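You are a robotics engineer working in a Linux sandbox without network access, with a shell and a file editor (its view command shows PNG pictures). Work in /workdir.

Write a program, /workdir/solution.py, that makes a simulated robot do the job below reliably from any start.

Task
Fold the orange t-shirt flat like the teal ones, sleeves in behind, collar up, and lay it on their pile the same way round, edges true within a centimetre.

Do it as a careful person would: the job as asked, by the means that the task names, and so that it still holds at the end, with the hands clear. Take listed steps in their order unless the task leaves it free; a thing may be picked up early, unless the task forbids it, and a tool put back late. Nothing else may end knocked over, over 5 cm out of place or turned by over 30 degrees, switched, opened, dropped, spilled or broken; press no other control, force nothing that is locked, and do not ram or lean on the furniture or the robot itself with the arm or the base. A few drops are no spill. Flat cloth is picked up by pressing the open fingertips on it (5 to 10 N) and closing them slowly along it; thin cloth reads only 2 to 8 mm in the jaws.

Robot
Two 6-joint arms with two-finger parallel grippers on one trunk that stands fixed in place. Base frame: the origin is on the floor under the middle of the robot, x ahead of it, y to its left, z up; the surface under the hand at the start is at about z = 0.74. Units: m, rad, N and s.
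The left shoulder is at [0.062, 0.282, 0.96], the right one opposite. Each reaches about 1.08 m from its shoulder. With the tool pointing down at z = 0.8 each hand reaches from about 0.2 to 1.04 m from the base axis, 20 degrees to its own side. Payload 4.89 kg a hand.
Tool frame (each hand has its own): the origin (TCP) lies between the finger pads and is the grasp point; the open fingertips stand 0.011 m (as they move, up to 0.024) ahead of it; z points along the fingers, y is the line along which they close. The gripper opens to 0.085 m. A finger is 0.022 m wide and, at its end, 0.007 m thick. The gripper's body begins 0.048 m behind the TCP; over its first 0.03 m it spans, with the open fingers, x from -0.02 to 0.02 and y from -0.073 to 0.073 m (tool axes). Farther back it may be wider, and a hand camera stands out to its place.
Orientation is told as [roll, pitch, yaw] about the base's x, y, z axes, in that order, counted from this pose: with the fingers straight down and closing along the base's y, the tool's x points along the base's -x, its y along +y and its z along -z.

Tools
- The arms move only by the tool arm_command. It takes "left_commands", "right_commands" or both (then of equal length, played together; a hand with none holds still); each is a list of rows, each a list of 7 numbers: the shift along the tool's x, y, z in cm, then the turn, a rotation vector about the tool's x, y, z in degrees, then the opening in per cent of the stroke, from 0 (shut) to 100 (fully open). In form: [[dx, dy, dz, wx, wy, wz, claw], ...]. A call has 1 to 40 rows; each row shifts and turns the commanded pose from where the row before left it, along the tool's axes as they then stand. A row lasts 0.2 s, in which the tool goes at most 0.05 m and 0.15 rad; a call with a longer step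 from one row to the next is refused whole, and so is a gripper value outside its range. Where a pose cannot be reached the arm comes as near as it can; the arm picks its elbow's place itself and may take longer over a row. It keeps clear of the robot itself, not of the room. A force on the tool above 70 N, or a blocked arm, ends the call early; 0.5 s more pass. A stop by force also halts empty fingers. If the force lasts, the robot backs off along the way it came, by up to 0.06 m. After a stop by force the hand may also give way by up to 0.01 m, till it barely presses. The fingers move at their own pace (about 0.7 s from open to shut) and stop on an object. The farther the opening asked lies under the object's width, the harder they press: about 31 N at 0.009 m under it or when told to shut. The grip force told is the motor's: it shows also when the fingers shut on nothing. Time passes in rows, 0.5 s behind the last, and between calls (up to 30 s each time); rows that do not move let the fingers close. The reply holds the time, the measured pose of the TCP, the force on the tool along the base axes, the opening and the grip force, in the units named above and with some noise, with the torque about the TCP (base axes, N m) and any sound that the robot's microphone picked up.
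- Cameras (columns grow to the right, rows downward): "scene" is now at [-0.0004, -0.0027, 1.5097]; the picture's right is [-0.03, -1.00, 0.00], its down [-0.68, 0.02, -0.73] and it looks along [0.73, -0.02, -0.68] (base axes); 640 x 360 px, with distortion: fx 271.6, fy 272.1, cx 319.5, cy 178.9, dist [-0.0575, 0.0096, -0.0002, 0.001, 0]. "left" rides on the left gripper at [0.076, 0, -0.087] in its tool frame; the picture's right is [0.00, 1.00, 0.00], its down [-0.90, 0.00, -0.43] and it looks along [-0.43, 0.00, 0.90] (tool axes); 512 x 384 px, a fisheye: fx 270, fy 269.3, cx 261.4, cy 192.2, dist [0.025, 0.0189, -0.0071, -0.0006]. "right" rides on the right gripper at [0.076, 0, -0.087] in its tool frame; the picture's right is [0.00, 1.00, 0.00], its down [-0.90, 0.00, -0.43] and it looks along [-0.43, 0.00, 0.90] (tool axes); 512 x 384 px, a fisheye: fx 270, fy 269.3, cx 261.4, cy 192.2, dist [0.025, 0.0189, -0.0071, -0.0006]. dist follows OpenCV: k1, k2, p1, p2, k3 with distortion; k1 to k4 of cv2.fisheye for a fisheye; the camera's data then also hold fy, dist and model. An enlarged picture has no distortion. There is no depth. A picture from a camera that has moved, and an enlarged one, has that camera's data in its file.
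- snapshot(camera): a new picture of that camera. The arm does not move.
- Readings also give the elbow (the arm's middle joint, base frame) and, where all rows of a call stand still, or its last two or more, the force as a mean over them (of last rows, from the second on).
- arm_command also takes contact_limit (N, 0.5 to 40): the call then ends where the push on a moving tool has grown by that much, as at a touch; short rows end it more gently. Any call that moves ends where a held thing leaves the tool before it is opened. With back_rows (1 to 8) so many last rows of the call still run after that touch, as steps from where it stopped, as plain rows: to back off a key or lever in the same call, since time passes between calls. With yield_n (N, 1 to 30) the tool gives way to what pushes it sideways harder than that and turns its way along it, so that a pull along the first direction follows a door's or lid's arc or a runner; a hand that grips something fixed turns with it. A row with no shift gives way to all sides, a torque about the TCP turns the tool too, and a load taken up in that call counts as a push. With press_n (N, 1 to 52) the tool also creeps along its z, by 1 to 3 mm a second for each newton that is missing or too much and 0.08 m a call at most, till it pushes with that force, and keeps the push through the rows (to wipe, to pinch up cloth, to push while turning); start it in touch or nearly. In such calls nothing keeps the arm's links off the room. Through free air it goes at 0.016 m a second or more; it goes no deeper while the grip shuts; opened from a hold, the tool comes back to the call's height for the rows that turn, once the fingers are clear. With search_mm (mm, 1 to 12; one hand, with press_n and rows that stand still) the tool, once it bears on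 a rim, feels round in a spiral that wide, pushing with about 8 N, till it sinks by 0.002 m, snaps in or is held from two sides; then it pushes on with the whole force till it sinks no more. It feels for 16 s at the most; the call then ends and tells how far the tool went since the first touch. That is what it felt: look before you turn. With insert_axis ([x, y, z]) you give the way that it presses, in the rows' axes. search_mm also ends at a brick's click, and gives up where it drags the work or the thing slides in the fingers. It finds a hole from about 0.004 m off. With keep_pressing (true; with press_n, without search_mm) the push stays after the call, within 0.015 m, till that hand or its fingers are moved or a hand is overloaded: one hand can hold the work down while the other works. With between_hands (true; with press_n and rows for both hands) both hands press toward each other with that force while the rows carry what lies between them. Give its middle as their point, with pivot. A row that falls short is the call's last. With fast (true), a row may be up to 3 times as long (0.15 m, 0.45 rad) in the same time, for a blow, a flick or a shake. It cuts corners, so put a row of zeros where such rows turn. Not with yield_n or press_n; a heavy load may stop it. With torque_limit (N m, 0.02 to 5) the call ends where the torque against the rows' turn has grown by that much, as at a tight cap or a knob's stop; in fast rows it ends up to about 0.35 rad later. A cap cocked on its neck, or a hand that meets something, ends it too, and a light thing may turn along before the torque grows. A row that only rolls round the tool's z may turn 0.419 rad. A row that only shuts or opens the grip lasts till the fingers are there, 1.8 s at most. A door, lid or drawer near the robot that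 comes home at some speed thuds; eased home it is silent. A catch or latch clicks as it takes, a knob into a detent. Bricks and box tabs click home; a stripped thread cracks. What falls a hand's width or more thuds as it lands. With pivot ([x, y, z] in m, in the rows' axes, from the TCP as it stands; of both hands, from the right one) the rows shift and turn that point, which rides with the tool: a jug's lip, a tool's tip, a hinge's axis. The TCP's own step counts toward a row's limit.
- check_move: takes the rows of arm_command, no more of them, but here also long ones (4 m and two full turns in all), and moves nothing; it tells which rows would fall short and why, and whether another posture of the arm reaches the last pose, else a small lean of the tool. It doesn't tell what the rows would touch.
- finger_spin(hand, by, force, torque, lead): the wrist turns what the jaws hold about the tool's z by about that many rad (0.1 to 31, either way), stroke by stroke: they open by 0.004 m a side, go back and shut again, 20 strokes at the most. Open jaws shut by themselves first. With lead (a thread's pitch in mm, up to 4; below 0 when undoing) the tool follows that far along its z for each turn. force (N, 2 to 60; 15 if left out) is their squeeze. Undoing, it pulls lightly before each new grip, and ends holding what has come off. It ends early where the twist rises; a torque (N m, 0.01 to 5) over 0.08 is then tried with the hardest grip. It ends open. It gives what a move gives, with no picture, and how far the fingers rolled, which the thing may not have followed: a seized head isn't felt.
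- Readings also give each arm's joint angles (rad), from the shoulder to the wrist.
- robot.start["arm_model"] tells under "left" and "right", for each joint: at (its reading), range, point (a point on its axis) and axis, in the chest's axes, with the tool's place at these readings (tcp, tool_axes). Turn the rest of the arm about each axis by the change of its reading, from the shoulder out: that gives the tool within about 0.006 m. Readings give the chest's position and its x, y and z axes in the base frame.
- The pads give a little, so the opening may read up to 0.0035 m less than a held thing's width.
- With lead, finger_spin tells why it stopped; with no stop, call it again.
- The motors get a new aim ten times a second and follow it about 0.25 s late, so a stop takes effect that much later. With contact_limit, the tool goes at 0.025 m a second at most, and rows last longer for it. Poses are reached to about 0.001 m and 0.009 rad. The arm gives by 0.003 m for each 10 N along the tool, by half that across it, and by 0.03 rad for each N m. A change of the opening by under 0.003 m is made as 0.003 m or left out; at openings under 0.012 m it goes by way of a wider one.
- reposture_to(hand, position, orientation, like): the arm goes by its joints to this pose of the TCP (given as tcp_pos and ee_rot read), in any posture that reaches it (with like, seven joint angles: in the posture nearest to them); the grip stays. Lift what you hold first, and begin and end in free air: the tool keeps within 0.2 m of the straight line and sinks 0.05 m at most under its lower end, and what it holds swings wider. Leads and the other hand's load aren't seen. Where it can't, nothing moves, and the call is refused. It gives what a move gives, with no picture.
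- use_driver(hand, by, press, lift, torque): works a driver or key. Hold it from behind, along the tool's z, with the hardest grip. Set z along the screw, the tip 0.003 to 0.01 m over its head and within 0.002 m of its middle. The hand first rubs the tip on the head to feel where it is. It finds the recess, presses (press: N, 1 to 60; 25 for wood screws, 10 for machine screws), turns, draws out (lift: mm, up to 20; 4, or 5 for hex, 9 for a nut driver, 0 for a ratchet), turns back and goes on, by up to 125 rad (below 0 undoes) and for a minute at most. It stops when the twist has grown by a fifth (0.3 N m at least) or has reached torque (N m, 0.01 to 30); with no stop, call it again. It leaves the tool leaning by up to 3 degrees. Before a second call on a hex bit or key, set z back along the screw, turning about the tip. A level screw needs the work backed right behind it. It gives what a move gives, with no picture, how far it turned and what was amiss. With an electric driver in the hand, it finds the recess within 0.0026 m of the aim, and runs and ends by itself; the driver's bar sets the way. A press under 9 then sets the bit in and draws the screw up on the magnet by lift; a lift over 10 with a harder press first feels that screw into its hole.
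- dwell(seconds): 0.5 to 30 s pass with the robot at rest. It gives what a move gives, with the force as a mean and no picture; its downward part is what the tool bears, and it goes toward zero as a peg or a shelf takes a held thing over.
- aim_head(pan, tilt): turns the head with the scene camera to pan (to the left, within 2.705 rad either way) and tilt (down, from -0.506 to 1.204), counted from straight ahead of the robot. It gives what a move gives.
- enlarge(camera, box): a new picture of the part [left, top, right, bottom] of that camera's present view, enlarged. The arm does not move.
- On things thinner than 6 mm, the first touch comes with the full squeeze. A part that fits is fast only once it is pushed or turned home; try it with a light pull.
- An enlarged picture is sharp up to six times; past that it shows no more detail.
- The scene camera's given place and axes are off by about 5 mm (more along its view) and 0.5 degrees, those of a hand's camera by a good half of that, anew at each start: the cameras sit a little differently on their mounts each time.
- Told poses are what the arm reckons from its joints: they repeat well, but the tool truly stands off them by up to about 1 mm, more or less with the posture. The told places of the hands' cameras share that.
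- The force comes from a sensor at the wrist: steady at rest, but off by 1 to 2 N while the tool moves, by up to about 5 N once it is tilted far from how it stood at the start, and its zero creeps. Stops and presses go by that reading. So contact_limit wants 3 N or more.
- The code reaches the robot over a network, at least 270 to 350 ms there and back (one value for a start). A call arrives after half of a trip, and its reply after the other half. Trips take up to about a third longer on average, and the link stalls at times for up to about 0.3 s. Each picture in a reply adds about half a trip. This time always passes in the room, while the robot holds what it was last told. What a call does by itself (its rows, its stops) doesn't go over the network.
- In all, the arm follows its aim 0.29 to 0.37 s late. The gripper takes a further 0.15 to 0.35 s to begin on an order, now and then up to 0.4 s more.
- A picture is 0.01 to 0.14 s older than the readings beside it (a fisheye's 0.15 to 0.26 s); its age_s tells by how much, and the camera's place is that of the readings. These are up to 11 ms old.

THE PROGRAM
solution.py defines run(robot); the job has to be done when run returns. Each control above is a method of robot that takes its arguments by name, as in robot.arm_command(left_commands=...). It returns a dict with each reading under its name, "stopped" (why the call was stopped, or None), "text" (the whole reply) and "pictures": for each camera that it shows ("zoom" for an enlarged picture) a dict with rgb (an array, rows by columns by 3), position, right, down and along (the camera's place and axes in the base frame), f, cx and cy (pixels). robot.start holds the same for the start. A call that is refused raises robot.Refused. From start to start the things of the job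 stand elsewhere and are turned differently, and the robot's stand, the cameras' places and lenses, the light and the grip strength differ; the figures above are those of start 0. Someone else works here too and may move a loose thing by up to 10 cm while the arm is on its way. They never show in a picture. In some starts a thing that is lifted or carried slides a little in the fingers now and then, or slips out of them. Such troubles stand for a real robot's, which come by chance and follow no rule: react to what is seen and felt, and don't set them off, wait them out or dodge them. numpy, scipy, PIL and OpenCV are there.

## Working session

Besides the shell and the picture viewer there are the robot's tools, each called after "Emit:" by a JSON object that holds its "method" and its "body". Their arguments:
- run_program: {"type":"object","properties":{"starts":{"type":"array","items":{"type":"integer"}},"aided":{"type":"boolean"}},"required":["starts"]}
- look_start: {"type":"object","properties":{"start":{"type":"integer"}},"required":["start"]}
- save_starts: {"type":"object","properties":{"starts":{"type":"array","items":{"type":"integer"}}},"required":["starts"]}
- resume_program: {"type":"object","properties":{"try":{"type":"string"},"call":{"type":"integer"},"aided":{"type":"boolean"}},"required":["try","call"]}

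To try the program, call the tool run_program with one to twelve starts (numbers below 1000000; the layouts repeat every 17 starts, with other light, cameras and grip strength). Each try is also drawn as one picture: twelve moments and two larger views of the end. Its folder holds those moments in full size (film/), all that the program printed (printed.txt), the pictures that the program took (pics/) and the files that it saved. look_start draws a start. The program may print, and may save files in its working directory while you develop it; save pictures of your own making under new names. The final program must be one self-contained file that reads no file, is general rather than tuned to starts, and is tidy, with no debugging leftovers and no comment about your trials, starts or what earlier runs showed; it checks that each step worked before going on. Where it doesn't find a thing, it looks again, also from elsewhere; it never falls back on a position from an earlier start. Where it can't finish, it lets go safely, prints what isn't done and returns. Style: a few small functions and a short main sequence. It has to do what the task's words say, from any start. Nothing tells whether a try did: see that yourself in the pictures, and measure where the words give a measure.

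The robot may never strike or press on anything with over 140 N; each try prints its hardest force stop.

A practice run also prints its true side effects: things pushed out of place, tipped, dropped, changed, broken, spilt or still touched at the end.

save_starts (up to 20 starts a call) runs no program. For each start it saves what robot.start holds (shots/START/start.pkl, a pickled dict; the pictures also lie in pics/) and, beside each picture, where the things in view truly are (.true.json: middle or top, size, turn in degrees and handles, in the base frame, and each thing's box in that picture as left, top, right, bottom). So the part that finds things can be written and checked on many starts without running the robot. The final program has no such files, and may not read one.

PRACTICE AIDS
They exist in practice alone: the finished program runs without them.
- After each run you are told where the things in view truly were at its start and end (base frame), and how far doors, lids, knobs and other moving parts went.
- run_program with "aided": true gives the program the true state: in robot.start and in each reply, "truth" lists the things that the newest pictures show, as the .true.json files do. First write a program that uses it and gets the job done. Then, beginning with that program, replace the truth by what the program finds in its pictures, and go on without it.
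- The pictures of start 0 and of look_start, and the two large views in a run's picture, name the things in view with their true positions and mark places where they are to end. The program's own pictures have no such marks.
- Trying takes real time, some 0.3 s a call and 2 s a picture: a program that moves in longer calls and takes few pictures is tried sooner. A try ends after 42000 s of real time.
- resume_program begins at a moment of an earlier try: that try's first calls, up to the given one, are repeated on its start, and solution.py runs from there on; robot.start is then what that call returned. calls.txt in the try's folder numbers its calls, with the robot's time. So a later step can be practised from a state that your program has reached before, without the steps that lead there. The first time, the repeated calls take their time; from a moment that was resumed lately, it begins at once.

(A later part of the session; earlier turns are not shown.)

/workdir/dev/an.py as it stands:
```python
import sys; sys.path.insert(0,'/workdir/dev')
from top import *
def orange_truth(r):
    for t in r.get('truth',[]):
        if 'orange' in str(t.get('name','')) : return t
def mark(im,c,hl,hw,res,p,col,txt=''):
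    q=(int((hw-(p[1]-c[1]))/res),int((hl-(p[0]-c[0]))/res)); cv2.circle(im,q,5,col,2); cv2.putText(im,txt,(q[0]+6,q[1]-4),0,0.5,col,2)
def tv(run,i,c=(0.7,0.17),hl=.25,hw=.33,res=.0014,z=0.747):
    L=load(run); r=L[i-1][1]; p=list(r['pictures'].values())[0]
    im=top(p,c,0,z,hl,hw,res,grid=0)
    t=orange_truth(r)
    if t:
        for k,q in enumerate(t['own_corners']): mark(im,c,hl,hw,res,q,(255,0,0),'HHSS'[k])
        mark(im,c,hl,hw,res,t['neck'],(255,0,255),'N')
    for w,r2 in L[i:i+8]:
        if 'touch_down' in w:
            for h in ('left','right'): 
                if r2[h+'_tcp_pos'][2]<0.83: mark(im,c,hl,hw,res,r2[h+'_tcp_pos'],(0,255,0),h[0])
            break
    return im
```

```bash
cd /workdir; sed -n 1,420p dev/main.py
```

```text
"""Fold the orange t-shirt like the teal ones and lay it on their pile.

The heap is opened corner by corner and laid flat, face up. Both sides are folded
behind, and the strip is folded in half as it is laid on the pile. That takes both
hands, so the pile is slid to where both reach it, and slid back afterwards.
"""
from collections import namedtuple

import cv2
import numpy as np
from scipy import ndimage
from scipy.spatial.transform import Rotation

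Place = namedtuple("Place", "centre heading")
Outline = namedtuple("Outline", "centre heading length width")

HANDS = ("left", "right")
SIDE = {"left": 1, "right": -1}
QUARTER = np.pi / 2
TABLE = 0.742       # height of the table top
PILE = 0.04         # thickness of the pile
RIM = 0.006         # the pile's rounded edge stands out this far beyond its visible top
TIP = 0.023         # the shut fingertips stand this far ahead of the TCP
MIDDLE = 0.15       # y of the part of the table on which the shirt is worked
DOCK = Place(np.array([0.68, -0.25]), 0.0)   # here both hands reach over the pile
GRIP_YAW = {"left": -1.2, "right": 1.2}      # the pinched pleat then runs along a trail
MOVES = 8           # from corner to corner, in each attempt
ATTEMPTS = 6
PATIENCE = 900      # seconds after which no further attempt is begun

CELL = 0.002        # the pictures are resampled on this grid, seen from above
GRID = np.stack(np.meshgrid(np.arange(1.25, 0.35, -CELL), np.arange(0.9, -0.9, -CELL), indexing="ij"), -1)


class Trouble(Exception):
    """A step did not work."""


def require(condition, complaint):
    if not condition:
        raise Trouble(complaint)


# ---------------------------------------------------------------- geometry

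def unit(vector):
    return np.asarray(vector, float) / np.linalg.norm(vector)


def angle_of(vector):
    return np.arctan2(vector[1], vector[0])


def axes(heading):
    """The directions ahead and to the left, as rows."""
    return np.array([[np.cos(heading), np.sin(heading)], [-np.sin(heading), np.cos(heading)]])


def nearest(angle, to, period=np.pi):
    return (angle - to + period / 2) % period - period / 2 + to


def over(spot, height):
    return np.array([spot[0], spot[1], TABLE + height])


def down(yaw):
    """The tool's axes with the fingers straight down."""
    return Rotation.from_euler("z", yaw).as_matrix() @ np.diag([-1.0, 1.0, -1.0])


def tilted(frame, toward):
    """The frame with its fingers swung toward a level vector, by that vector's length."""
    return Rotation.from_rotvec([toward[1], -toward[0], 0]).as_matrix() @ frame


def arm_base(hand):
    return np.array([0.06, 0.42 * SIDE[hand], 0.96])


def within_reach(hand, tip, frame):
    """Whether upper arm and forearm span the way to the wrist without being stretched."""
    wrist = tip - (0.242 + TIP) * frame[:, 2] - arm_base(hand)
    ahead, across = axes(angle_of(wrist) + SIDE[hand] * np.arcsin(0.134 / np.hypot(*wrist[:2])))
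    wrist = wrist - 0.1 * unit(np.cross(frame[:, 2], [*across, 0]))
    return np.hypot(wrist[:2] @ ahead, wrist[2]) < 0.795


def pose(hand, point, frame, offset=(0, 0, 0), outward=None):
    """Fingertips and frame at a point (plus an offset in tool axes), leaning outward as far as reach demands."""
    outward = unit((point - arm_base(hand))[:2]) if outward is None else outward
    for lean in np.arange(0, 1.3, 0.02):
        leaning = tilted(frame, lean * outward)
        tip = point + leaning @ offset
        if within_reach(hand, tip, leaning):
            return {hand: (tip, leaning)}
    raise Trouble(f"the {hand} hand cannot reach {np.round(point, 2)}")


def span(place, gap, ahead, height, lean=0.0, splay=0.0, yaws=(-QUARTER, -QUARTER)):
    """Both hands abreast, gap apart, their fingers leaning ahead and (by splay) toward each other."""
    forward, left = axes(place.heading)
    poses = {}
    for hand, yaw in zip(HANDS, yaws):
        frame = tilted(tilted(down(place.heading + yaw), -SIDE[hand] * splay * left), lean * forward)
        poses |= pose(hand, over(place.centre + ahead * forward + SIDE[hand] * gap / 2 * left, height), frame)
    return poses


def view(hand, spot, away, yaw=0.0):
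    """The pose in which the hand's camera has the spot in the middle of its free view."""
    offset = -away * unit([-0.16, 0, 0.987]) - [0.076, 0, -0.087 - TIP]
    return pose(hand, over(spot, 0.02), tilted(down(yaw), -0.12 * axes(yaw)[0]), offset)


def parked(*hands):
    """Poses clear of the table and of the head camera's view, with the arms close to the body."""
    return {hand: (over((0.38, 0.4 * SIDE[hand]), 0.24), down(0)) for hand in hands}


def distance(place, other):
    return np.linalg.norm(place.centre - other.centre)


# ---------------------------------------------------------------- motion

class Arms:
    """The two arms, moved through poses: dicts of hand -> (fingertips, frame)."""

    def __init__(self, robot):
        self.robot = robot
        self.state = robot.start
        self.claw = dict.fromkeys(HANDS, 100)

    def frame(self, hand):
        return Rotation.from_euler("xyz", self.state[hand + "_ee_rot"]).as_matrix() @ down(0)

    def tip(self, hand):
        return self.state[hand + "_tcp_pos"] + TIP * self.frame(hand)[:, 2]

    def yaw(self, hand):
        return angle_of(self.frame(hand)[:, 1]) - QUARTER

    def gap(self):
        return np.linalg.norm(self.tip("left") - self.tip("right"))

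    def holding(self):
        return [hand for hand in HANDS if self.claw[hand] == 0]

    def shifted(self, hands, shift):
        return {hand: (self.tip(hand) + shift, self.frame(hand)) for hand in hands}

    def rows(self, poses, speed):
        rows = {hand: [] for hand in poses[0]}
        now = self.shifted(rows, 0)
        for goal in poses:
            shifts = {h: goal[h][0] - now[h][0] - TIP * (goal[h][1] - now[h][1])[:, 2] for h in rows}
            turns = {h: Rotation.from_matrix(now[h][1].T @ goal[h][1]).as_rotvec() for h in rows}
            count = 1 + int(max(max(np.linalg.norm(shifts[h]) / (0.2 * speed), np.linalg.norm(turns[h]) / 0.14)
                                for h in rows))
            for hand in rows:
                for i in range(count):
                    frame = now[hand][1] @ Rotation.from_rotvec(turns[hand] * i / count).as_matrix()
                    step = np.r_[100 * shifts[hand] @ frame, np.degrees(turns[hand])] / count
                    rows[hand].append([*step.tolist(), self.claw[hand]])
            now = goal
        return rows

    def send(self, rows, may_stop=False, **options):
        for i in range(0, max(map(len, rows.values())), 40):
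            commands = {hand + "_commands": rows[hand][i:i + 40] for hand in rows}
            try:
                self.state = self.robot.arm_command(**commands, **options)
            except self.robot.Refused as refusal:
                raise Trouble(refusal) from None
            if self.state["stopped"]:
                break
        stop = self.state["stopped"] or ""
        empty = [hand for hand in self.holding()
                 if self.state[hand + "_gripper_width"] <= 0.001 or f"({hand} hand): the held thing left" in stop]
        self.claw |= dict.fromkeys(empty, 60)
        require(not empty, f"no cloth in the {' and '.join(empty)} hand")
        require(may_stop or not stop, stop)

    def move(self, *poses, speed=0.25, claw=None, **options):
        if claw is not None:
            self.claw |= dict.fromkeys(poses[0], claw)
        self.send(self.rows(poses, speed), **options)

    def touch_down(self, hands, depth):
        self.move(self.shifted(hands, [0, 0, -depth]), speed=0.03, contact_limit=4, may_stop=True)

    def pinch(self, poses, claw=45, press=8, clearance=0.011):
        """Press the half open fingers on the cloth and close them along it."""
        self.move(*[{hand: (tip + [0, 0, height], frame) for hand, (tip, frame) in poses.items()}
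                    for height in (0.09, clearance)], claw=claw)
        self.touch_down(poses, clearance + 0.02)
        self.claw |= dict.fromkeys(poses, 0)
        closing = [[0] * 6 + [claw * share] for share in (1, 1, 2 / 3, 1 / 3, 0)]
        self.send(dict.fromkeys(poses, closing), press_n=press)

    def open(self, hands, claw):
        self.move(self.shifted(hands, 0), claw=claw)

    def let_go(self, hands):
        self.open(hands, 60)
        self.move(self.shifted(hands, [0, 0, 0.08]))

    def park(self, *hands):
        away = [hand for hand, (tip, _) in parked(*hands).items() if np.linalg.norm(self.tip(hand) - tip) > 0.01]
        if away:
            self.let_go(away)
            self.move(parked(*away))

    def pull_taut(self, longest):
        """Part the hands till the cloth between them pulls. Returns a gap at which it is just straight."""
        apart = (longest - self.gap()) / 2 * unit(self.tip("left") - self.tip("right"))
        self.move(self.shifted(["left"], apart) | self.shifted(["right"], -apart), speed=0.03,
                  contact_limit=3, may_stop=True)
        return self.gap() - 0.01

    def photo(self, camera):
        return self.robot.snapshot(camera=camera)["pictures"][camera]


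# ---------------------------------------------------------------- vision

def project(picture, points):
    rays = points - picture["position"]
    depth = np.maximum(rays @ picture["along"], 1e-3)
    x, y = rays @ picture["right"] / depth, rays @ picture["down"] / depth
    k, radius = picture.get("dist"), np.hypot(x, y) + 1e-9
    if k is None:
        scale = 1
    elif picture["model"] == "fisheye":
        angle = np.arctan(radius)
        scale = angle * np.polyval([*k[::-1], 1], angle ** 2) / radius
    else:
        scale = np.polyval([k[4], k[1], k[0], 1], radius ** 2)
    return picture["f"] * scale * x + picture["cx"], picture.get("fy", picture["f"]) * scale * y + picture["cy"]


def from_above(picture, height):
    columns, rows = project(picture, np.dstack([GRID, np.full(GRID.shape[:2], TABLE + height)]))
    return cv2.remap(np.ascontiguousarray(picture["rgb"]), columns.astype(np.float32), rows.astype(np.float32),
                     cv2.INTER_LINEAR)


def channels(image):
    """Red, green and blue as shares of the table top's, which is the brightest large thing in view."""
    image = cv2.GaussianBlur(image, (0, 0), 0.8).astype(float) + 4
    lit = image[image[..., 1] > 20]
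    table = np.median(lit[lit[:, 1] >= np.percentile(lit[:, 1], 70)], axis=0)
    return np.moveaxis(image / table, 2, 0)


def largest(mask):
    labels, count = ndimage.label(mask)
    return labels == 1 + np.argmax(np.bincount(labels.ravel())[1:]) if count else mask


def orange(image):
    red, green, blue = channels(image)
    cloth = (red > 1.32 * green) & (red > 1.8 * blue) & (red > 0.2)
    return ndimage.binary_fill_holes(largest(ndimage.binary_closing(cloth, np.ones((5, 5)))))


def white_print(image):
    """The print in the middle of the orange shirt's chest."""
    red, _, blue = channels(image)
    return orange(image) & (blue > 0.75 * red) & (red > 0.4)


def teal(image):
    red, green, blue = channels(image)
    cloth = (green > 1.27 * red) & (blue > 1.27 * red) & (blue < 1.27 * green) & (green < 0.75)
    return ndimage.binary_fill_holes(largest(ndimage.binary_opening(cloth, np.ones((5, 5)))))


def area(points):
    return len(points) * CELL ** 2


def search(arms, colour, height):
    """The points of a shirt in the head camera's view; the head turns if it is not there."""
    for pan in (0.1, -0.3, 0.5):
        if abs(arms.state["head pan, tilt"][0] - pan) > 0.02:
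            arms.state = arms.robot.aim_head(pan=pan, tilt=0.85)
        picture = arms.robot.enlarge(camera="scene", box=[130, 60, 540, 310])["pictures"]["zoom"]
        points = GRID[colour(from_above(picture, height))]
        if 0.012 < area(points) < 0.25:
            return points
    raise Trouble(f"the {colour.__name__} shirt is not to be seen")


def look_down(arms, place, height):
    """A place seen by the right hand. The pose is the same for all, so that the camera's own error cancels."""
    arms.move(view("right", place.centre, 0.38, nearest(place.heading, 0) + QUARTER), claw=100)
    return from_above(arms.photo("right"), height)


def local(points, place):
    """Coordinates along a place's heading and to the left of it."""
    return ((points - place.centre) @ axes(place.heading).T).T


def edges(points, place, stations):
    """The right and the left edge at some stations along a place's heading."""
    along, across = local(points, place)
    cuts = [across[np.abs(along - station) < 0.004] for station in stations]
    require(all(map(len, cuts)), "the cloth has an unexpected outline")
    return np.array([(cut.min(), cut.max()) for cut in cuts]).T


def outline(points, heading):
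    """The box of an oblong piece of cloth that lies roughly along the heading."""
    require(area(points) > 0.015, "the cloth is not in view")
    place = Place(points.mean(0), heading)
    for _ in range(3):
        start, end = np.percentile(local(points, place)[0], [0.05, 99.95])
        stations = np.linspace(start + 0.03, end - 0.04, 15)
        right, left = edges(points, place, stations)
        line = np.polyfit(stations, (left + right) / 2, 1)
        middle = np.array([(start + end) / 2, np.polyval(line, (start + end) / 2)])
        place = Place(place.centre + middle @ axes(place.heading), place.heading + np.arctan(line[0]))
    return Outline(*place, end - start, left - right)


def folded_outline(points):
    """The box of a folded shirt, heading toward its collar: the end that its shoulders leave less filled."""
    corners = cv2.boxPoints(cv2.minAreaRect(points.astype(np.float32)))
    box = outline(points, nearest(angle_of(max(np.diff(corners[:3], axis=0), key=np.linalg.norm)), 0))
    along, end = local(points, box)[0], box.length / 2 - 0.015
    reversed_ = np.sum(along > end) > 1.2 * np.sum(along < -end)
    return outline(points, nearest(box.heading + np.pi, 0, 2 * np.pi)) if reversed_ else box


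def inside(points, corner):
    """A place to pinch just inside a corner of the shirt, heading inward."""
    spot = points[np.linalg.norm(points - corner, axis=1) < 0.04].mean(0)
    return Place(spot, angle_of(spot - corner))


def far_end(points, direction):
    return inside(points, points[np.argmax(points @ direction)])


def far_corner(points, side):
    """Of the sharp corners beyond the hands, the one farthest left (side 1) or right (-1)."""
    hull = cv2.approxPolyDP(cv2.convexHull(points.astype(np.float32)), 0.015, True)[:, 0]
    corners = np.array([corner for before, corner, after in zip(np.roll(hull, 1, 0), hull, np.roll(hull, -1, 0))
                        if corner[0] > 0.62 and unit(before - corner) @ unit(after - corner) > -0.65])
    return inside(points, corners[np.argmax(side * corners[:, 1])]) if len(corners) else far_end(points, (1, 0))


def free_shoulder(points, side, ahead=0.0):
    """A place just inside the shoulder of a sleeve that lies spread out ahead, on the left (side 1) or right (-1)."""
    forward, left = axes(ahead)
    tip = points[np.argmax(points @ (forward + 0.8 * side * left))]
    ring = points[(np.abs(np.linalg.norm(points - tip, axis=1) - 0.115) < 0.003) & (side * (points - tip) @ left < 0)]
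    if not len(ring):
        return None
    shoulder = ring[np.argmax(ring @ forward)]
    outward = angle_of(shoulder - tip) + side * QUARTER
    offsets = local(points, Place(tip, outward)).T * (-1, -side)
    inside_cuff, outside_cuff, before_collar, over_collar = (
        np.abs(offsets - probe).max(1).min() < CELL
        for probe in ((0.07, 0.015), (0.07, -0.015), (0.028, 0.17), (0.022, 0.26)))
    found = inside_cuff and before_collar and not (outside_cuff or over_collar)
    return Place(shoulder - 0.014 * axes(outward)[0], outward) if found else None


# ---------------------------------------------------------------- the pile

class Pile:
    """The teal shirts, which are moved from their own place to the dock and back."""

    def __init__(self, arms):
        self.arms = arms
        self.home = self.place = None
        self.covered = False    # by the folded orange shirt

    def locate(self):
        """Measure the top shirt from straight above. The head shows the way if it is not where it was."""
        colour, top = (orange, PILE + 0.025) if self.covered else (teal, PILE)
        for _ in range(4):
            points = GRID[colour(look_down(self.arms, self.place, top - 0.008))] if self.place else []
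            if area(points) < 0.008:
                self.arms.move(parked("right"))
                points = search(self.arms, colour, top / 2)
            elif 0.03 < area(points) < 0.05 and np.linalg.norm(points.mean(0) - self.place.centre) < 0.025:
                self.place = outline(points, self.place.heading) if self.home else folded_outline(points)
                self.home = self.home or self.place
                print("pile", self.place[:3])
                return
            self.place = Place(points.mean(0), self.place.heading if self.place else 0)
        raise Trouble("the pile is not to be made out")

    def slide(self, goal):
        """Press the open fingers on top of the pile and slide it over the table as a whole."""
        arms, start = self.arms, self.place

        def hand(share, height):
            centre = start.centre + share * (goal.centre - start.centre)
            heading = start.heading + share * (goal.heading - start.heading)
            return pose("right", over(centre - 0.03 * axes(heading)[0], height), down(heading))

        arms.move(hand(0, PILE + 0.09), hand(0, PILE + 0.01), claw=100)
        arms.touch_down(["right"], PILE - 0.005)
        if arms.state["stopped"]:
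            arms.move(*[arms.shifted(["right"], 0)] * 3, press_n=10)
            level = arms.tip("right")[2] - TABLE
            arms.move(*[hand(share, level) for share in (0.25, 0.5, 0.75, 1)], speed=0.08, press_n=10, may_stop=True)
            self.place = goal
        arms.move(arms.shifted(["right"], [0, 0, 0.04]), speed=0.1, may_stop=True)
        arms.move(arms.shifted(["right"], [0, 0, 0.08]))

    def push(self, goal):
        """Push the pile by one side with the open fingers, which leaves its top smooth: first sideways, then ahead."""
        arms, way = self.arms, [self.place]
```

```bash
cd /workdir; sed -n 420,730p dev/main.py; echo ------; cat dev/exp.py; echo -----; cat dev/wrap.py; cat dev/var.py
```

```text
        arms, way = self.arms, [self.place]
        ahead, aside = -local(self.place.centre, goal)
        face, depth = ((np.sign(aside) * QUARTER, self.home.width.mean() / 2) if abs(aside) > 0.02
                       else (0 if ahead > 0 else np.pi, self.home.length / 2))
        while (step := min(0.018, (goal.centre - way[-1].centre) @ axes(goal.heading + face)[0])) > 0.002:
            centre, heading = way[-1][:2]
            turn = np.clip(goal.heading - heading, -5 * step, 5 * step)     # the pile follows no tighter curve
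            way.append(Place(centre + step * axes(heading + face)[0], heading + turn))

        def hand(place, behind=0.0, height=-0.007):     # the open fingers are shorter, and just clear the table
            forward = axes(place.heading + face)[0]
            return pose("right", over(place.centre - (depth + RIM + 0.011 + behind) * forward, height),
                        tilted(down(place.heading + face), 0.15 * forward), outward=forward)

        def above(place):
            return pose("right", over(place.centre, 0.25), down(place.heading))

        arms.move(above(way[0]), hand(way[0], 0.03, 0.14), hand(way[0], 0.03, 0.015), claw=100)
        arms.move(hand(way[0], 0.03), *map(hand, way), hand(way[-1], 0.03), speed=0.1)
        self.place = way[-1]
        arms.move(hand(way[-1], 0.03, 0.14), above(way[-1]))

    def bring(self, goal):
        move, turn = (self.push, 0.25) if self.covered else (self.slide, 0.1)
        for _ in range(5):
            self.locate()
            if distance(self.place, goal) < 0.025 and abs(self.place.heading - goal.heading) < turn:
                return
            move(goal)
        raise Trouble("the pile does not go where it should")

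    def put_back(self):
        if self.home:
            self.arms.park("left")
            self.covered = area(GRID[teal(look_down(self.arms, self.place, PILE))]) < 0.025
            self.bring(self.home)


# ---------------------------------------------------------------- opening the heap

def take(arms, hand, place, clearance=0.011):
    yaw = np.clip(nearest(place.heading, GRIP_YAW[hand]), -2.2, 2.2)     # as far as the wrist turns
    arms.pinch(pose(hand, over(place.centre, 0), down(yaw)), press=7, clearance=clearance)


def trail(arms, hand, start, hang, end, height):
    """Hang the shirt from one hand and lay it out to the left: its lowest corner is left as the tail."""
    way = ((start, hang), (start + 0.03, hang - 0.08), (end, height))
    arms.move(pose(hand, arms.tip(hand) + [0, 0, 0.1], down(arms.yaw(hand))),
              *[pose(hand, over((0.62, y), z), down(GRIP_YAW[hand])) for y, z in way])


def lay_down(arms):
    """Lay the shirt out in the middle of the table if a hand holds it, and park both hands."""
    for hand in arms.holding()[:1]:
        arms.park(*set(HANDS) - {hand})
        trail(arms, hand, MIDDLE - 0.15, 0.505, MIDDLE + (0.3 if hand == "left" else 0.2), 0.055)
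    arms.park(*HANDS)


def lay_out(arms, pile):
    """Turn a heap, or whatever a failed step has left, into a trail."""
    if not arms.holding():
        arms.park(*HANDS)
        points = search(arms, orange, 0.005)
        end = far_end(points, (-0.2, -1))       # a laid shirt has its collar there, and will hang hem down
        if not pile.place or distance(end, pile.place) < 0.16:
            end = far_end(points, (-0.2, 1))
        take(arms, "left" if end.centre[1] > -0.08 else "right", end, clearance=0.08)
    lay_down(arms)


def take_diagonal(arms):
    """The left hand takes the trail's tail, and the right hand the corner that then hangs lowest."""
    arms.park(*HANDS)
    take(arms, "left", far_end(search(arms, orange, 0.005), (0, -1)))
    trail(arms, "left", MIDDLE - 0.23, 0.635, MIDDLE + 0.35, 0.135)
    take(arms, "right", far_end(search(arms, orange, 0.005), (-0.25, -1)))


def spread(arms):
    """Lift the shirt with both hands, pull it taut and lay it out beyond them. Returns the gap between the hands."""
    place, yaws = Place(np.array([0, MIDDLE - 0.03]), 0), [GRIP_YAW[hand] for hand in HANDS]
    arms.move(span(place, min(arms.gap(), 0.39), 0.62, 0.435, yaws=yaws))
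    gap = arms.pull_taut(0.5)
    arms.move(span(place, gap, 0.93, 0.372, yaws=yaws), span(place, gap, 0.53, 0.035, yaws=yaws))
    return gap


def let_go_and_look(arms, hand):
    """The points of the spread shirt as one hand sees them, while the other keeps its hold."""
    arms.let_go([hand])
    arms.claw[hand] = 100
    arms.move(view(hand, (0.69, MIDDLE), 0.38) | arms.shifted(arms.holding(), [-0.05, 0, 0.02]))
    points = GRID[orange(from_above(arms.photo(hand), 0.005))]
    require(area(points) > 0.01, "the shirt does not lie before the hands")
    return points


def take_side(arms):
    """Go hand over hand round the corners till the left hand holds a hem corner and the right the shoulder above it.

    That shoulder lies free, far left, once the shirt is spread between this corner and the opposite sleeve.
    The right hand looks for it. If that leads nowhere, or the sleeve lies far right, the left hand changes its hold.
    """
    right_moves = 0
    for _ in range(MOVES):
        diagonal = spread(arms) > 0.425
        hand = "right" if right_moves < (2 if diagonal else 1) else "left"
        points = let_go_and_look(arms, hand)
        shoulder = hand == "right" and diagonal and free_shoulder(points, 1)
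        print("spread", diagonal, hand, shoulder, free_shoulder(points, -1))
        if shoulder and shoulder.centre[0] > 0.714:     # nearer, the other hem corner would be pinched with it
            outward = axes(shoulder.heading)[0]         # leaning this way keeps both fingertips on the cloth
            arms.pinch(pose(hand, over(shoulder.centre, 0), down(shoulder.heading), outward=outward), press=7)
            return
        right_moves = 0 if hand == "left" else right_moves + (2 if free_shoulder(points, -1) else 1)
        take(arms, hand, far_corner(points, SIDE[hand]))
    raise Trouble("the shirt does not come open")


def lay_flat(arms):
    """Hang the shirt by one side and lay it down away from the robot."""
    place = Place(np.array([0.74, MIDDLE]), 0)
    arms.move(arms.shifted(HANDS, [0, 0, 0.08]), span(place, 0.29, -0.12, 0.458))
    gap = arms.pull_taut(0.38)
    stages = ((-0.2, 0.428), (-0.18, 0.378), (-0.01, 0.198), (0.15, 0.058), (0.19, 0.013))
    arms.move(*[span(place, gap, *stage) for stage in stages], speed=0.2)
    arms.let_go(HANDS)


def fold_line(shirt, chest):
    """The two ends of the shirt's near fold line, or None unless it lies flat, straight and face up."""
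    seam, stations = Place(shirt.mean(0), -QUARTER), np.linspace(-0.175, -0.03, 12)
    for _ in range(2):
        slope, offset = np.polyfit(stations, edges(shirt, seam, stations)[0], 1)
        seam = Place(seam.centre + offset * axes(seam.heading)[1], seam.heading + np.arctan(slope))
    along, across = local(shirt, seam)
    middle = local(chest, seam)[1].mean() if area(chest) > 0.003 else 0
    fold = along[np.abs(across - (middle - 0.08)) < 0.005]
    print("flat", seam, middle, edges(shirt, seam, stations).mean(1), across.min(), len(fold) and np.ptp(fold), area(shirt))
    if (abs(middle - 0.15) < 0.025 and edges(shirt, seam, stations)[1].mean() > middle + 0.105 and across.min() < -0.05
            and abs(np.ptp(fold) - 0.4) < 0.02 and abs(seam.heading + QUARTER) < 0.14):
        return seam.centre + [[fold.min() + 0.012, middle - 0.08], [fold.max() - 0.014, middle - 0.08]] @ axes(seam.heading)
    return None


def near_side(shirt):
    """The laid shirt's near hem corner and near shoulder."""
    hem, shoulder = far_end(shirt, (-1, 1)), free_shoulder(shirt, -1, ahead=-2.2)
    require(shoulder and np.linalg.norm(hem.centre - shoulder.centre) > 0.25, "the near side does not lie spread out")
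    return hem.centre, shoulder.centre


def pinch_line(arms, left, right):
    line, gap = Place((left + right) / 2, angle_of(left - right) - QUARTER), np.linalg.norm(left - right)
    arms.pinch(span(line, gap, 0, 0), press=9)
    return line, gap


def take_fold_line(arms):
    """Lay the shirt down till it lies flat, face up, collar to the right, and pinch its near fold line."""
    for _ in range(5):
        lay_flat(arms)
        arms.move(view("left", (0.74, MIDDLE), 0.5) | parked("right"), claw=100)
        image = from_above(arms.photo("left"), 0.005)
        shirt = GRID[orange(image)]
        require(area(shirt) > 0.09, "the shirt does not lie spread out")
        ends = fold_line(shirt, GRID[white_print(image)])
        if ends is not None:
            return pinch_line(arms, *ends)
        pinch_line(arms, *near_side(shirt))     # each further lay turns the shirt over and smooths it
    raise Trouble("the shirt does not come to lie flat and face up")


# ---------------------------------------------------------------- folding

def fold_sides(arms, line, gap):
    """Lift the shirt by one fold line, so that this side falls behind, and lay it down over its other side."""
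    arms.move(*[span(line, gap, *stage) for stage in ((0, 0.06), (0.02, 0.25), (0.02, 0.39))])
    gap = arms.pull_taut(gap + 0.05)
    place = Place(np.array([0.705, MIDDLE + 0.04]), np.pi / 4)
    arms.move(span(place, gap, -0.1, 0.36))
    stages = ((-0.08, 0.331), (0.085, 0.166), (0.016, 0.129, 0.15), (-0.046, 0.061, 0.35), (-0.086, 0.014, 0.5))
    arms.move(*[span(place, gap, *stage) for stage in stages], speed=0.15)
    arms.open(HANDS, 20)
    arms.move(span(place, gap, -0.121, 0.035, 0.5), span(place, gap, -0.138, 0.12, 0.5), speed=0.2)
    return Place(place.centre, place.heading - QUARTER)


def measure_strip(arms, place):
    arms.move(parked("left"))
    image = look_down(arms, place, 0.012)
    strip, chest = outline(GRID[orange(image)], place.heading), GRID[white_print(image)]
    print("strip", local(chest, strip).mean(1), area(chest), strip[:3], strip.width)
    require(abs(strip.length - 0.425) < 0.025 and np.all(np.abs(strip.width - 0.168) < 0.025)
            and area(chest) > 0.004 and abs(local(chest, strip)[1].mean()) < 0.015, "the sides are not folded neatly")
    return strip


def fold_onto_pile(arms, strip, pile):
    """Lift the strip across its middle and lay it, collar half on top, from the pile's far edge to its near edge."""
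    fold = Place(strip.centre + (strip.length / 2 - 0.225) * axes(strip.heading)[0], strip.heading)
    goal = Place(pile.centre, pile.heading + 0.015)     # the sides spread unevenly

    def hands(place, ahead, height, lean=0.0, gap=0.13):
        return span(place, gap, ahead, height, lean, splay=0.28, yaws=(-QUARTER, QUARTER))

    arms.move(hands(fold, 0, 0.16, gap=0.24), claw=60)
    arms.pinch(hands(fold, 0, 0, gap=0.125), claw=60, press=9)
    stages = ((0.01, 0.02), (0.11, 0.11), (0.16, 0.19), (0.16, 0.29, 0.14))
    arms.move(*[hands(fold, *stage) for stage in stages], speed=0.2)
    start, end = fold.centre + 0.16 * axes(fold.heading)[0], goal.centre + 0.125 * axes(goal.heading)[0]
    arms.move(*[hands(Place(start + share * (end - start), fold.heading + share * (goal.heading - fold.heading)),
                      0, 0.29, 0.14 + 0.3 * share) for share in (1 / 3, 2 / 3, 1)], speed=0.15)
    stages = ((0.12, 0.225, 0.35), (0.01, 0.112, 0.35), (-0.095, 0.018, 0.65))
    arms.move(*[hands(goal, ahead, PILE + height, lean) for ahead, height, lean in stages], speed=0.15)
    arms.open(HANDS, 22)
    arms.move(hands(goal, -0.135, PILE + 0.04, 0.65), hands(goal, -0.16, PILE + 0.12, 0.65, gap=0.2), speed=0.2)


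def look_at_packet(arms, pile):
    """The points of the shirt on the pile and of its print. It has to lie face up and hide the pile."""
    arms.move(parked("left"))
    image = look_down(arms, pile.place, PILE + 0.02)
    shirt, chest = GRID[orange(image)], GRID[white_print(image)]
    bare = GRID[teal(image) & (np.linalg.norm(GRID - pile.place.centre, axis=2) < 0.25)]
    pile.covered = area(chest) > 0.004 and area(bare) < 0.005
    require(pile.covered, "the shirt does not cover the pile face up")
    return shirt, chest


def push_edges_in(arms, place, gap):
    """Square the shirt's shoulders, which spread while it hangs, between both hands' fingers, just above the pile."""
    def hands(gap, height=PILE + 0.005):
        return span(place, gap, 0.045, height, yaws=(-QUARTER, QUARTER))

    arms.move(hands(0.3, 0.18), hands(0.29), claw=45)
    arms.move(hands(gap), speed=0.06)
    arms.move(hands(0.26), hands(0.3, 0.18), speed=0.15)


def square_up(arms, pile):
    """Push bulging edges in, and check that all edges are true to the pile's and the front lies straight."""
    place = pile.place
    half_length, half_width = place.length / 2 + RIM, place.width.mean() / 2 + RIM
    shirt, chest = look_at_packet(arms, pile)
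    for squeeze in (0.003, 0.01):
        if np.abs(local(shirt, place)[1]).max() > half_width + 0.008:
            push_edges_in(arms, place, 2 * (half_width - squeeze))
            shirt, chest = look_at_packet(arms, pile)
    along, across = local(shirt, place)
    right, left = edges(shirt, place, np.linspace(-0.08, 0.065, 12))
    misses = np.r_[-along.min() - half_length, along.max() - half_length,
                   -right.mean() - half_width, left.mean() - half_width]
    print("packet", misses, right, left, local(chest, place).mean(1), area(chest))
    require(np.abs(misses).max() < 0.011 and np.abs(across).max() < half_width + 0.015,
            "the shirt's edges are not true to the pile's")
    require(np.abs(local(chest, place).mean(1) - (-0.036, 0)).max() < 0.015, "the shirt's front is skew or creased")


def take_off(arms, pile):
    """Pinch a badly laid shirt below its collar, where it is too thick for the fingers to catch the pile."""
    pile.covered = False
    arms.park("right")
    spot = pile.place.centre + 0.045 * axes(pile.place.heading)[0]
    frame = down(angle_of(spot - arm_base("left")[:2]))
    arms.pinch(pose("left", over(spot, PILE + 0.02), frame), claw=35, press=6, clearance=0.025)
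    arms.move(pose("left", over(spot, 0.25), frame), speed=0.15)


# ---------------------------------------------------------------- the job

def fold_and_stack(arms, pile):
    if pile.covered:
        take_off(arms, pile)
    lay_out(arms, pile)
    pile.bring(DOCK)
    take_diagonal(arms)
    take_side(arms)
    strip = measure_strip(arms, fold_sides(arms, *take_fold_line(arms)))
    pile.bring(DOCK)
    fold_onto_pile(arms, strip, pile.place)
    square_up(arms, pile)


def succeeds(step, *arguments):
    try:
        step(*arguments)
        return True
    except Trouble as trouble:
        print(f"{step.__name__}: {trouble}")
        return False


def run(robot):
    arms = Arms(robot)
    pile = Pile(arms)
    if not any(succeeds(fold_and_stack, arms, pile) for _ in range(ATTEMPTS) if arms.state["t"] < PATIENCE):
        print("Not done: the orange shirt does not lie neatly folded on the pile.")
        succeeds(lay_down, arms)
    if not any(succeeds(pile.put_back) for _ in range(2)):
        print("Not done: the pile is not back in its place.")
    succeeds(arms.park, *HANDS)
------


def run(robot):
    arms = Arms(robot); pile = Pile(arms); pile.home = pile.place = DOCK
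    strip = measure_strip(arms, Place(np.array([0.705, MIDDLE + 0.04]), -np.pi / 4))
    pile.bring(DOCK)
    size = pile.place[2:]
    fold_onto_pile(arms, strip, pile.place)
    succeeds(square_up, arms, pile)
    for home in (((0.80, -0.43), -0.5), ((0.96, -0.40), -0.1)):
        pile.home = Outline(np.array(home[0]), home[1], *size)
        print("home", home)
        succeeds(pile.put_back)
    arms.park(*HANDS)
-----


# ======== development wrapper
import os, time, pickle, builtins, traceback
LOG = open('log.txt', 'a'); PK = open('log.pk', 'wb')
START = int(os.getcwd().split('start')[-1].split('_')[0]) if 'start' in os.getcwd() else -1
RUN = int(os.path.basename(os.getcwd())[:3]) if 'runs' in os.getcwd() else -1
np.set_printoptions(precision=3, suppress=True, linewidth=200)
def print(*a): builtins.print(*[round(float(x), 4) if isinstance(x, float) else x for x in a], file=LOG, flush=True)
class Spy:
    def __init__(s, robot):
        s.r = robot; s.n = 0; s.t0 = time.time(); s.Refused = getattr(robot, 'Refused', Exception)
        s.start = robot.start if 'left_tcp_pos' in robot.start else s.dwell(seconds=0.5)
    def __getattr__(s, name):
        def call(**kw):
            r = getattr(s.r, name)(**kw); s.n += 1
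            who = [f.name for f in traceback.extract_stack()[:-1] if f.name not in ('send', 'move', 'photo', 'close_up', '<lambda>', '<module>')][-2:]
            what = f"{name[:4]} {'/'.join(who)}"
            print(f"[{s.n}] {what} w{time.time()-s.t0:.0f} t={r.get('t')}", *[f"{h[0]}:{r[h+'_tcp_pos']}{r[h+'_ee_rot']} F{r[h+'_ft_force']} {r[h+'_gripper_width']*1000:.1f}" for h in HANDS if h + '_commands' in kw], str(r.get('stopped') or '')[:110], *[k for k in r if 'reach' in k])
            pickle.dump((what, r), PK); PK.flush()
            return r
        return call
_run = run
def run(robot):
    builtins.print(os.getcwd())
    variant()
    try: _run(Spy(robot))
    except Exception as e:
        print(traceback.format_exc()); builtins.print('EXC', repr(e))
        for cam in ('scene',): pickle.dump(('exc', robot.snapshot(camera=cam)), PK); PK.flush()
def variant(): pass
```

Emit:
{"method": "resume_program", "body": {"try": "025_start66", "call": 63, "aided": true}}

```text
start 66: the program ran to its end; ended at 327 s after 54 calls; force stops 0; side effects: teal tees was pushed out of place; picture: runs/027_start66/film.png
truly, at the start (base frame, m): orange t-shirt middle [0.82, 0.064, 0.766], its own corners (two of the hem, then the upper outer ends) [[0.835, 0.052, 0.741], [0.822, 0.118, 0.741], [0.814, 0.159, 0.745], [0.858, -0.027, 0.741]], the middle of its top edge [0.859, 0.173, 0.741], 24% lying open; folded teal t-shirt middle [0.831, -0.273, 0.771], turned -82.0 degrees; folded teal t-shirt middle [0.831, -0.265, 0.75], turned -85.0 degrees
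truly, at the end (base frame, m): orange t-shirt middle [0.946, -0.405, 0.796], its own corners (two of the hem, then the upper outer ends) [[1.029, -0.352, 0.793], [1.012, -0.478, 0.785], [1.017, -0.382, 0.796], [0.992, -0.423, 0.787]], the middle of its top edge [1.062, -0.416, 0.783], 30% lying open
/workdir/runs/027_start66
```

```bash
cd /workdir; cut -c1-230 runs/027_start66/log.txt; python3 dev/a19.py 027 66; cat dev/a19.py
```

```text
[1] arm_ run/measure_strip w4 t=184.3 l:[0.3796, 0.4011, 1.0044][0.003, 0.002, 0.0] F[0.3, -0.5, -0.2] 85.2 
[2] arm_ measure_strip/look_down w12 t=187.8 r:[0.6861, 0.174, 1.0499][-0.009, -0.143, 0.778] F[0.3, 1.0, 0.8] 85.2 
[3] snap measure_strip/look_down w15 t=None 
strip [ 0.064 -0.005] 0.0049 (array([0.697, 0.183]), np.float64(-0.7901318682280071), np.float64(0.43055615571238787)) [0.174 0.175 0.177 0.175 0.173 0.173 0.171 0.17  0.17  0.168 0.171 0.17  0.171 0.171 0.171]
[4] arm_ locate/look_down w23 t=191.1 r:[0.6808, -0.2011, 1.0457][0.003, 0.115, 1.576] F[0.7, 0.0, 0.1] 85.2 
[5] snap locate/look_down w26 t=None 
pile (array([ 0.683, -0.25 ]), np.float64(-0.006617806239659777), np.float64(0.21411893223668665))
[6] arm_ run/fold_onto_pile w39 t=196.2 l:[0.7797, 0.2778, 0.9236][-0.002, -0.281, -2.363] F[0.3, -1.5, -0.1] 51.3 r:[0.6019, 0.1014, 0.9227][-0.005, -0.276, 0.78] F[0.5, 0.2, 0.9] 51.3 
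[7] arm_ fold_onto_pile/pinch w59 t=198.1 l:[0.7389, 0.2389, 0.7747][-0.002, -0.283, -2.361] F[1.0, -1.2, 0.3] 51.3 r:[0.6411, 0.1414, 0.7749][0.001, -0.281, 0.778] F[-0.4, 0.1, 1.4] 51.3 
[8] arm_ pinch/touch_down w138 t=199.8 l:[0.7392, 0.2388, 0.7673][0.0, -0.281, -2.361] F[0.4, -0.2, 2.1] 51.3 r:[0.641, 0.1417, 0.7668][0.001, -0.281, 0.778] F[0.7, -0.3, 2.7] 51.3 stopped in row 4 (left hand): the force on the to
[9] arm_ fold_onto_pile/pinch w493 t=208.4 l:[0.7397, 0.2387, 0.7696][0.007, -0.278, -2.363] F[1.2, -1.2, 8.5] 7.5 r:[0.642, 0.1424, 0.7695][0.001, -0.283, 0.778] F[0.7, -0.2, 9.3] 5.7 
[10] arm_ run/fold_onto_pile w571 t=211.6 l:[0.8513, 0.1282, 1.048][0.194, -0.253, -2.41] F[1.4, -0.3, -0.8] 7.2 r:[0.7504, 0.0291, 1.0483][-0.143, -0.274, 0.826] F[0.8, -0.3, 0.3] 5.7 
[11] arm_ run/fold_onto_pile w652 t=215.4 l:[0.7966, -0.1772, 1.0524][0.457, -0.254, -1.688] F[0.2, -1.4, -1.6] 7.2 r:[0.7983, -0.3209, 1.0522][-0.457, -0.251, 1.697] F[0.0, -1.9, 0.9] 5.7 
[12] arm_ run/fold_onto_pile w729 t=218.8 l:[0.5744, -0.1791, 0.8178][0.669, -0.216, -1.735] F[-0.3, -1.6, -2.2] 7.2 r:[0.5753, -0.3225, 0.8175][-0.663, -0.225, 1.751] F[0.6, -0.5, 2.1] 5.1 
[13] arm_ fold_onto_pile/open w763 t=220.4 l:[0.5745, -0.1789, 0.8175][0.668, -0.224, -1.735] F[-0.7, -1.7, -2.5] 19.2 r:[0.5753, -0.3224, 0.8174][-0.668, -0.225, 1.751] F[0.3, -1.0, 1.6] 18.3 
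[14] arm_ run/fold_onto_pile w791 t=222.5 l:[0.5084, -0.1451, 0.9189][0.669, -0.22, -1.736] F[-0.5, -2.4, -3.1] 19.2 r:[0.5091, -0.3567, 0.9186][-0.674, -0.22, 1.752] F[0.4, -1.1, 1.0] 18.3 
[15] arm_ square_up/look_at_packet w798 t=226.1 l:[0.3784, 0.399, 1.0058][-0.005, -0.007, 0.003] F[-0.1, -0.8, -0.7] 19.2 
[16] arm_ look_at_packet/look_down w803 t=228.4 r:[0.6835, -0.2001, 1.0455][0.0, 0.124, 1.567] F[-0.3, -0.2, 0.0] 85.2 
[17] snap look_at_packet/look_down w805 t=None 
[18] arm_ square_up/push_edges_in w824 t=233.5 l:[0.728, -0.1062, 0.8094][-0.004, 0.0, -1.581] F[-0.6, -0.2, -0.2] 38.1 r:[0.7257, -0.394, 0.809][0.006, -0.006, 1.562] F[0.0, 0.5, -0.2] 38.4 
[19] arm_ square_up/push_edges_in w848 t=235.5 l:[0.7281, -0.1599, 0.8108][0.004, 0.004, -1.573] F[-0.2, -0.1, -0.3] 38.1 r:[0.7275, -0.3402, 0.8107][-0.003, -0.003, 1.562] F[0.1, 0.7, 0.4] 38.4 
[20] arm_ square_up/push_edges_in w882 t=237.9 l:[0.7296, -0.0998, 0.9446][-0.002, -0.005, -1.58] F[-0.4, -0.2, -0.8] 38.1 r:[0.7274, -0.3995, 0.9441][0.002, 0.002, 1.571] F[0.3, 0.5, 0.6] 38.4 
[21] arm_ square_up/look_at_packet w893 t=241.9 l:[0.3801, 0.4003, 1.0048][-0.004, 0.0, -0.002] F[-0.1, -0.2, 0.0] 38.1 
[22] arm_ look_at_packet/look_down w898 t=243.9 r:[0.6834, -0.1998, 1.0463][-0.007, 0.12, 1.564] F[0.3, 0.6, 0.1] 85.2 
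[23] snap look_at_packet/look_down w901 t=None 
packet [ 0.     0.004 -0.003 -0.   ] [-0.087 -0.087 -0.089 -0.089 -0.088 -0.09  -0.09  -0.092 -0.09  -0.094 -0.094 -0.09 ] [0.087 0.089 0.089 0.092 0.094 0.092 0.094 0.094 0.096 0.096 0.096 0.096] [-0.035 -0.001] 0.0047
home ((0.8, -0.43), -0.5)
[24] arm_ put_back/look_down w906 t=245.9 r:[0.6834, -0.2009, 1.0461][0.003, 0.119, 1.555] F[0.6, 0.1, 0.6] 85.2 
[25] snap put_back/look_down w909 t=None 
[26] arm_ locate/look_down w913 t=247.8 r:[0.683, -0.1998, 1.0463][0.004, 0.12, 1.565] F[0.1, -0.5, 0.8] 85.2 
[27] snap locate/look_down w915 t=None 
pile (array([ 0.684, -0.248]), np.float64(0.00542432146998406), np.float64(0.22819047702066603))
[28] arm_ bring/push w931 t=254.9 r:[0.6843, -0.1114, 0.7796][0.002, -0.152, -1.562] F[0.3, 0.8, 0.7] 85.2 
[29] arm_ bring/push w1015 t=259.3 r:[0.7262, -0.2312, 0.7577][0.0, -0.145, -2.07] F[0.8, 0.2, -0.3] 85.2 
[30] arm_ bring/push w1026 t=263.3 r:[0.6617, -0.3521, 1.015][-0.005, 0.0, -0.503] F[0.7, -0.3, 0.0] 85.2 
[31] arm_ locate/look_down w1040 t=266.7 r:[0.6848, -0.3082, 1.046][0.005, 0.119, 1.074] F[0.1, 0.3, 0.5] 85.2 
[32] snap locate/look_down w1042 t=None 
pile (array([ 0.664, -0.341]), np.float64(-0.4776427245574618), np.float64(0.22935977757347387))
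[33] arm_ bring/push w1053 t=272.1 r:[0.5247, -0.2693, 0.7795][0.0, -0.154, -0.478] F[-0.7, 0.1, 0.5] 85.2 
[34] arm_ bring/push w1101 t=276.2 r:[0.6683, -0.3432, 0.7578][0.0, -0.152, -0.498] F[0.4, -0.2, 0.8] 85.2 
[35] arm_ bring/push w1106 t=278.6 r:[0.8059, -0.4194, 1.0152][-0.002, 0.003, -0.504] F[0.0, 0.1, 0.7] 85.2 
[36] arm_ locate/look_down w1113 t=282.3 r:[0.8303, -0.3749, 1.0461][0.0, 0.119, 1.072] F[0.1, 0.4, -0.3] 85.2 
[37] snap locate/look_down w1115 t=None 
pile (array([ 0.802, -0.412]), np.float64(-0.4487970083149096), np.float64(0.22917454004111104))
home ((0.96, -0.4), -0.1)
[38] arm_ put_back/look_down w1118 t=284.1 r:[0.8238, -0.3683, 1.0454][0.0, 0.119, 1.122] F[0.8, 0.1, -0.4] 85.2 
[39] snap put_back/look_down w1120 t=None 
[40] arm_ locate/look_down w1123 t=286.1 r:[0.8235, -0.3673, 1.0466][0.0, 0.119, 1.122] F[0.1, 0.3, 0.1] 85.2 
[41] snap locate/look_down w1125 t=None 
pile (array([ 0.802, -0.413]), np.float64(-0.44968966066240973), np.float64(0.2291653496431853))
[42] arm_ bring/push w1139 t=293.2 r:[0.7437, -0.536, 0.7798][-0.002, -0.148, 1.124] F[0.3, 0.4, 0.6] 85.2 
[43] arm_ bring/push w1165 t=296.1 r:[0.7733, -0.517, 0.7581][0.003, -0.155, 1.26] F[0.3, 0.5, 1.0] 85.2 
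[44] arm_ bring/push w1173 t=300.1 r:[0.8123, -0.3845, 1.0147][-0.007, -0.002, -0.298] F[0.8, -0.2, 0.2] 85.2 
[45] arm_ locate/look_down w1179 t=303.6 r:[0.8289, -0.3387, 1.0464][0.004, 0.115, 1.274] F[0.5, 0.5, 0.5] 85.2 
[46] snap locate/look_down w1181 t=None 
pile (array([ 0.809, -0.388]), np.float64(-0.27538209894351434), np.float64(0.22916626862766346))
[47] arm_ bring/push w1191 t=309.2 r:[0.6594, -0.345, 0.7789][0.0, -0.155, -0.279] F[1.0, -0.2, 0.3] 85.2 
[48] arm_ bring/push w1243 t=313.6 r:[0.8027, -0.3927, 0.7574][0.002, -0.15, -0.103] F[-0.3, 0.2, -0.6] 85.2 
[49] arm_ bring/push w1247 t=316.0 r:[0.9552, -0.4068, 1.0146][0.017, -0.176, -0.099] F[-0.5, 0.0, 0.3] 85.2 
[50] arm_ locate/look_down w1253 t=319.4 r:[0.9244, -0.3597, 1.0442][-0.14, 0.101, 1.457] F[0.3, -0.5, 0.1] 85.2 
[51] snap locate/look_down w1256 t=None 
pile (array([ 0.953, -0.403]), np.float64(-0.058567644718374806), np.float64(0.22781198067086544))
[52] arm_ let_go/open w1260 t=321.9 r:[0.9244, -0.3596, 1.0443][-0.138, 0.101, 1.457] F[0.4, -0.9, 0.3] 51.3 
[53] arm_ park/let_go w1263 t=323.4 r:[0.9228, -0.36, 1.1127][-0.149, 0.099, 1.455] F[0.3, -0.3, -0.3] 51.3  right hand out of reach, approached as far as the arm can
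[54] arm_ run/park w1270 t=327.0 r:[0.3794, -0.4009, 1.0053][0.0, 0.0, 0.0] F[0.3, 0.4, 0.8] 51.3 
7
import sys,glob,re; sys.path.insert(0,'/workdir/dev')
from an import *
import main as S
ims=[];labs=[]
for s in sys.argv[2:]:
    run=f'{sys.argv[1]}_start{s}'; L=load(run); i0,p0=pics(run,'look_at_packet')[-1]
    P=[(i0,p0)]+[x for x in pics(run,'locate') if x[0]>i0]
    if s!='66': P=[P[0],P[-1]]
    for i,p in P:
        sh=S.GRID[S.orange(S.from_above(p,0.06))]
        try: o=S.folded_outline(sh)
        except Exception: continue
        ims.append(top(p,sh.mean(0),0,0.742+0.06,.16,.16,.001,grid=0)); labs.append(f'{s} {i}')
mont(ims,7,270,labels=labs); print(len(ims))
```

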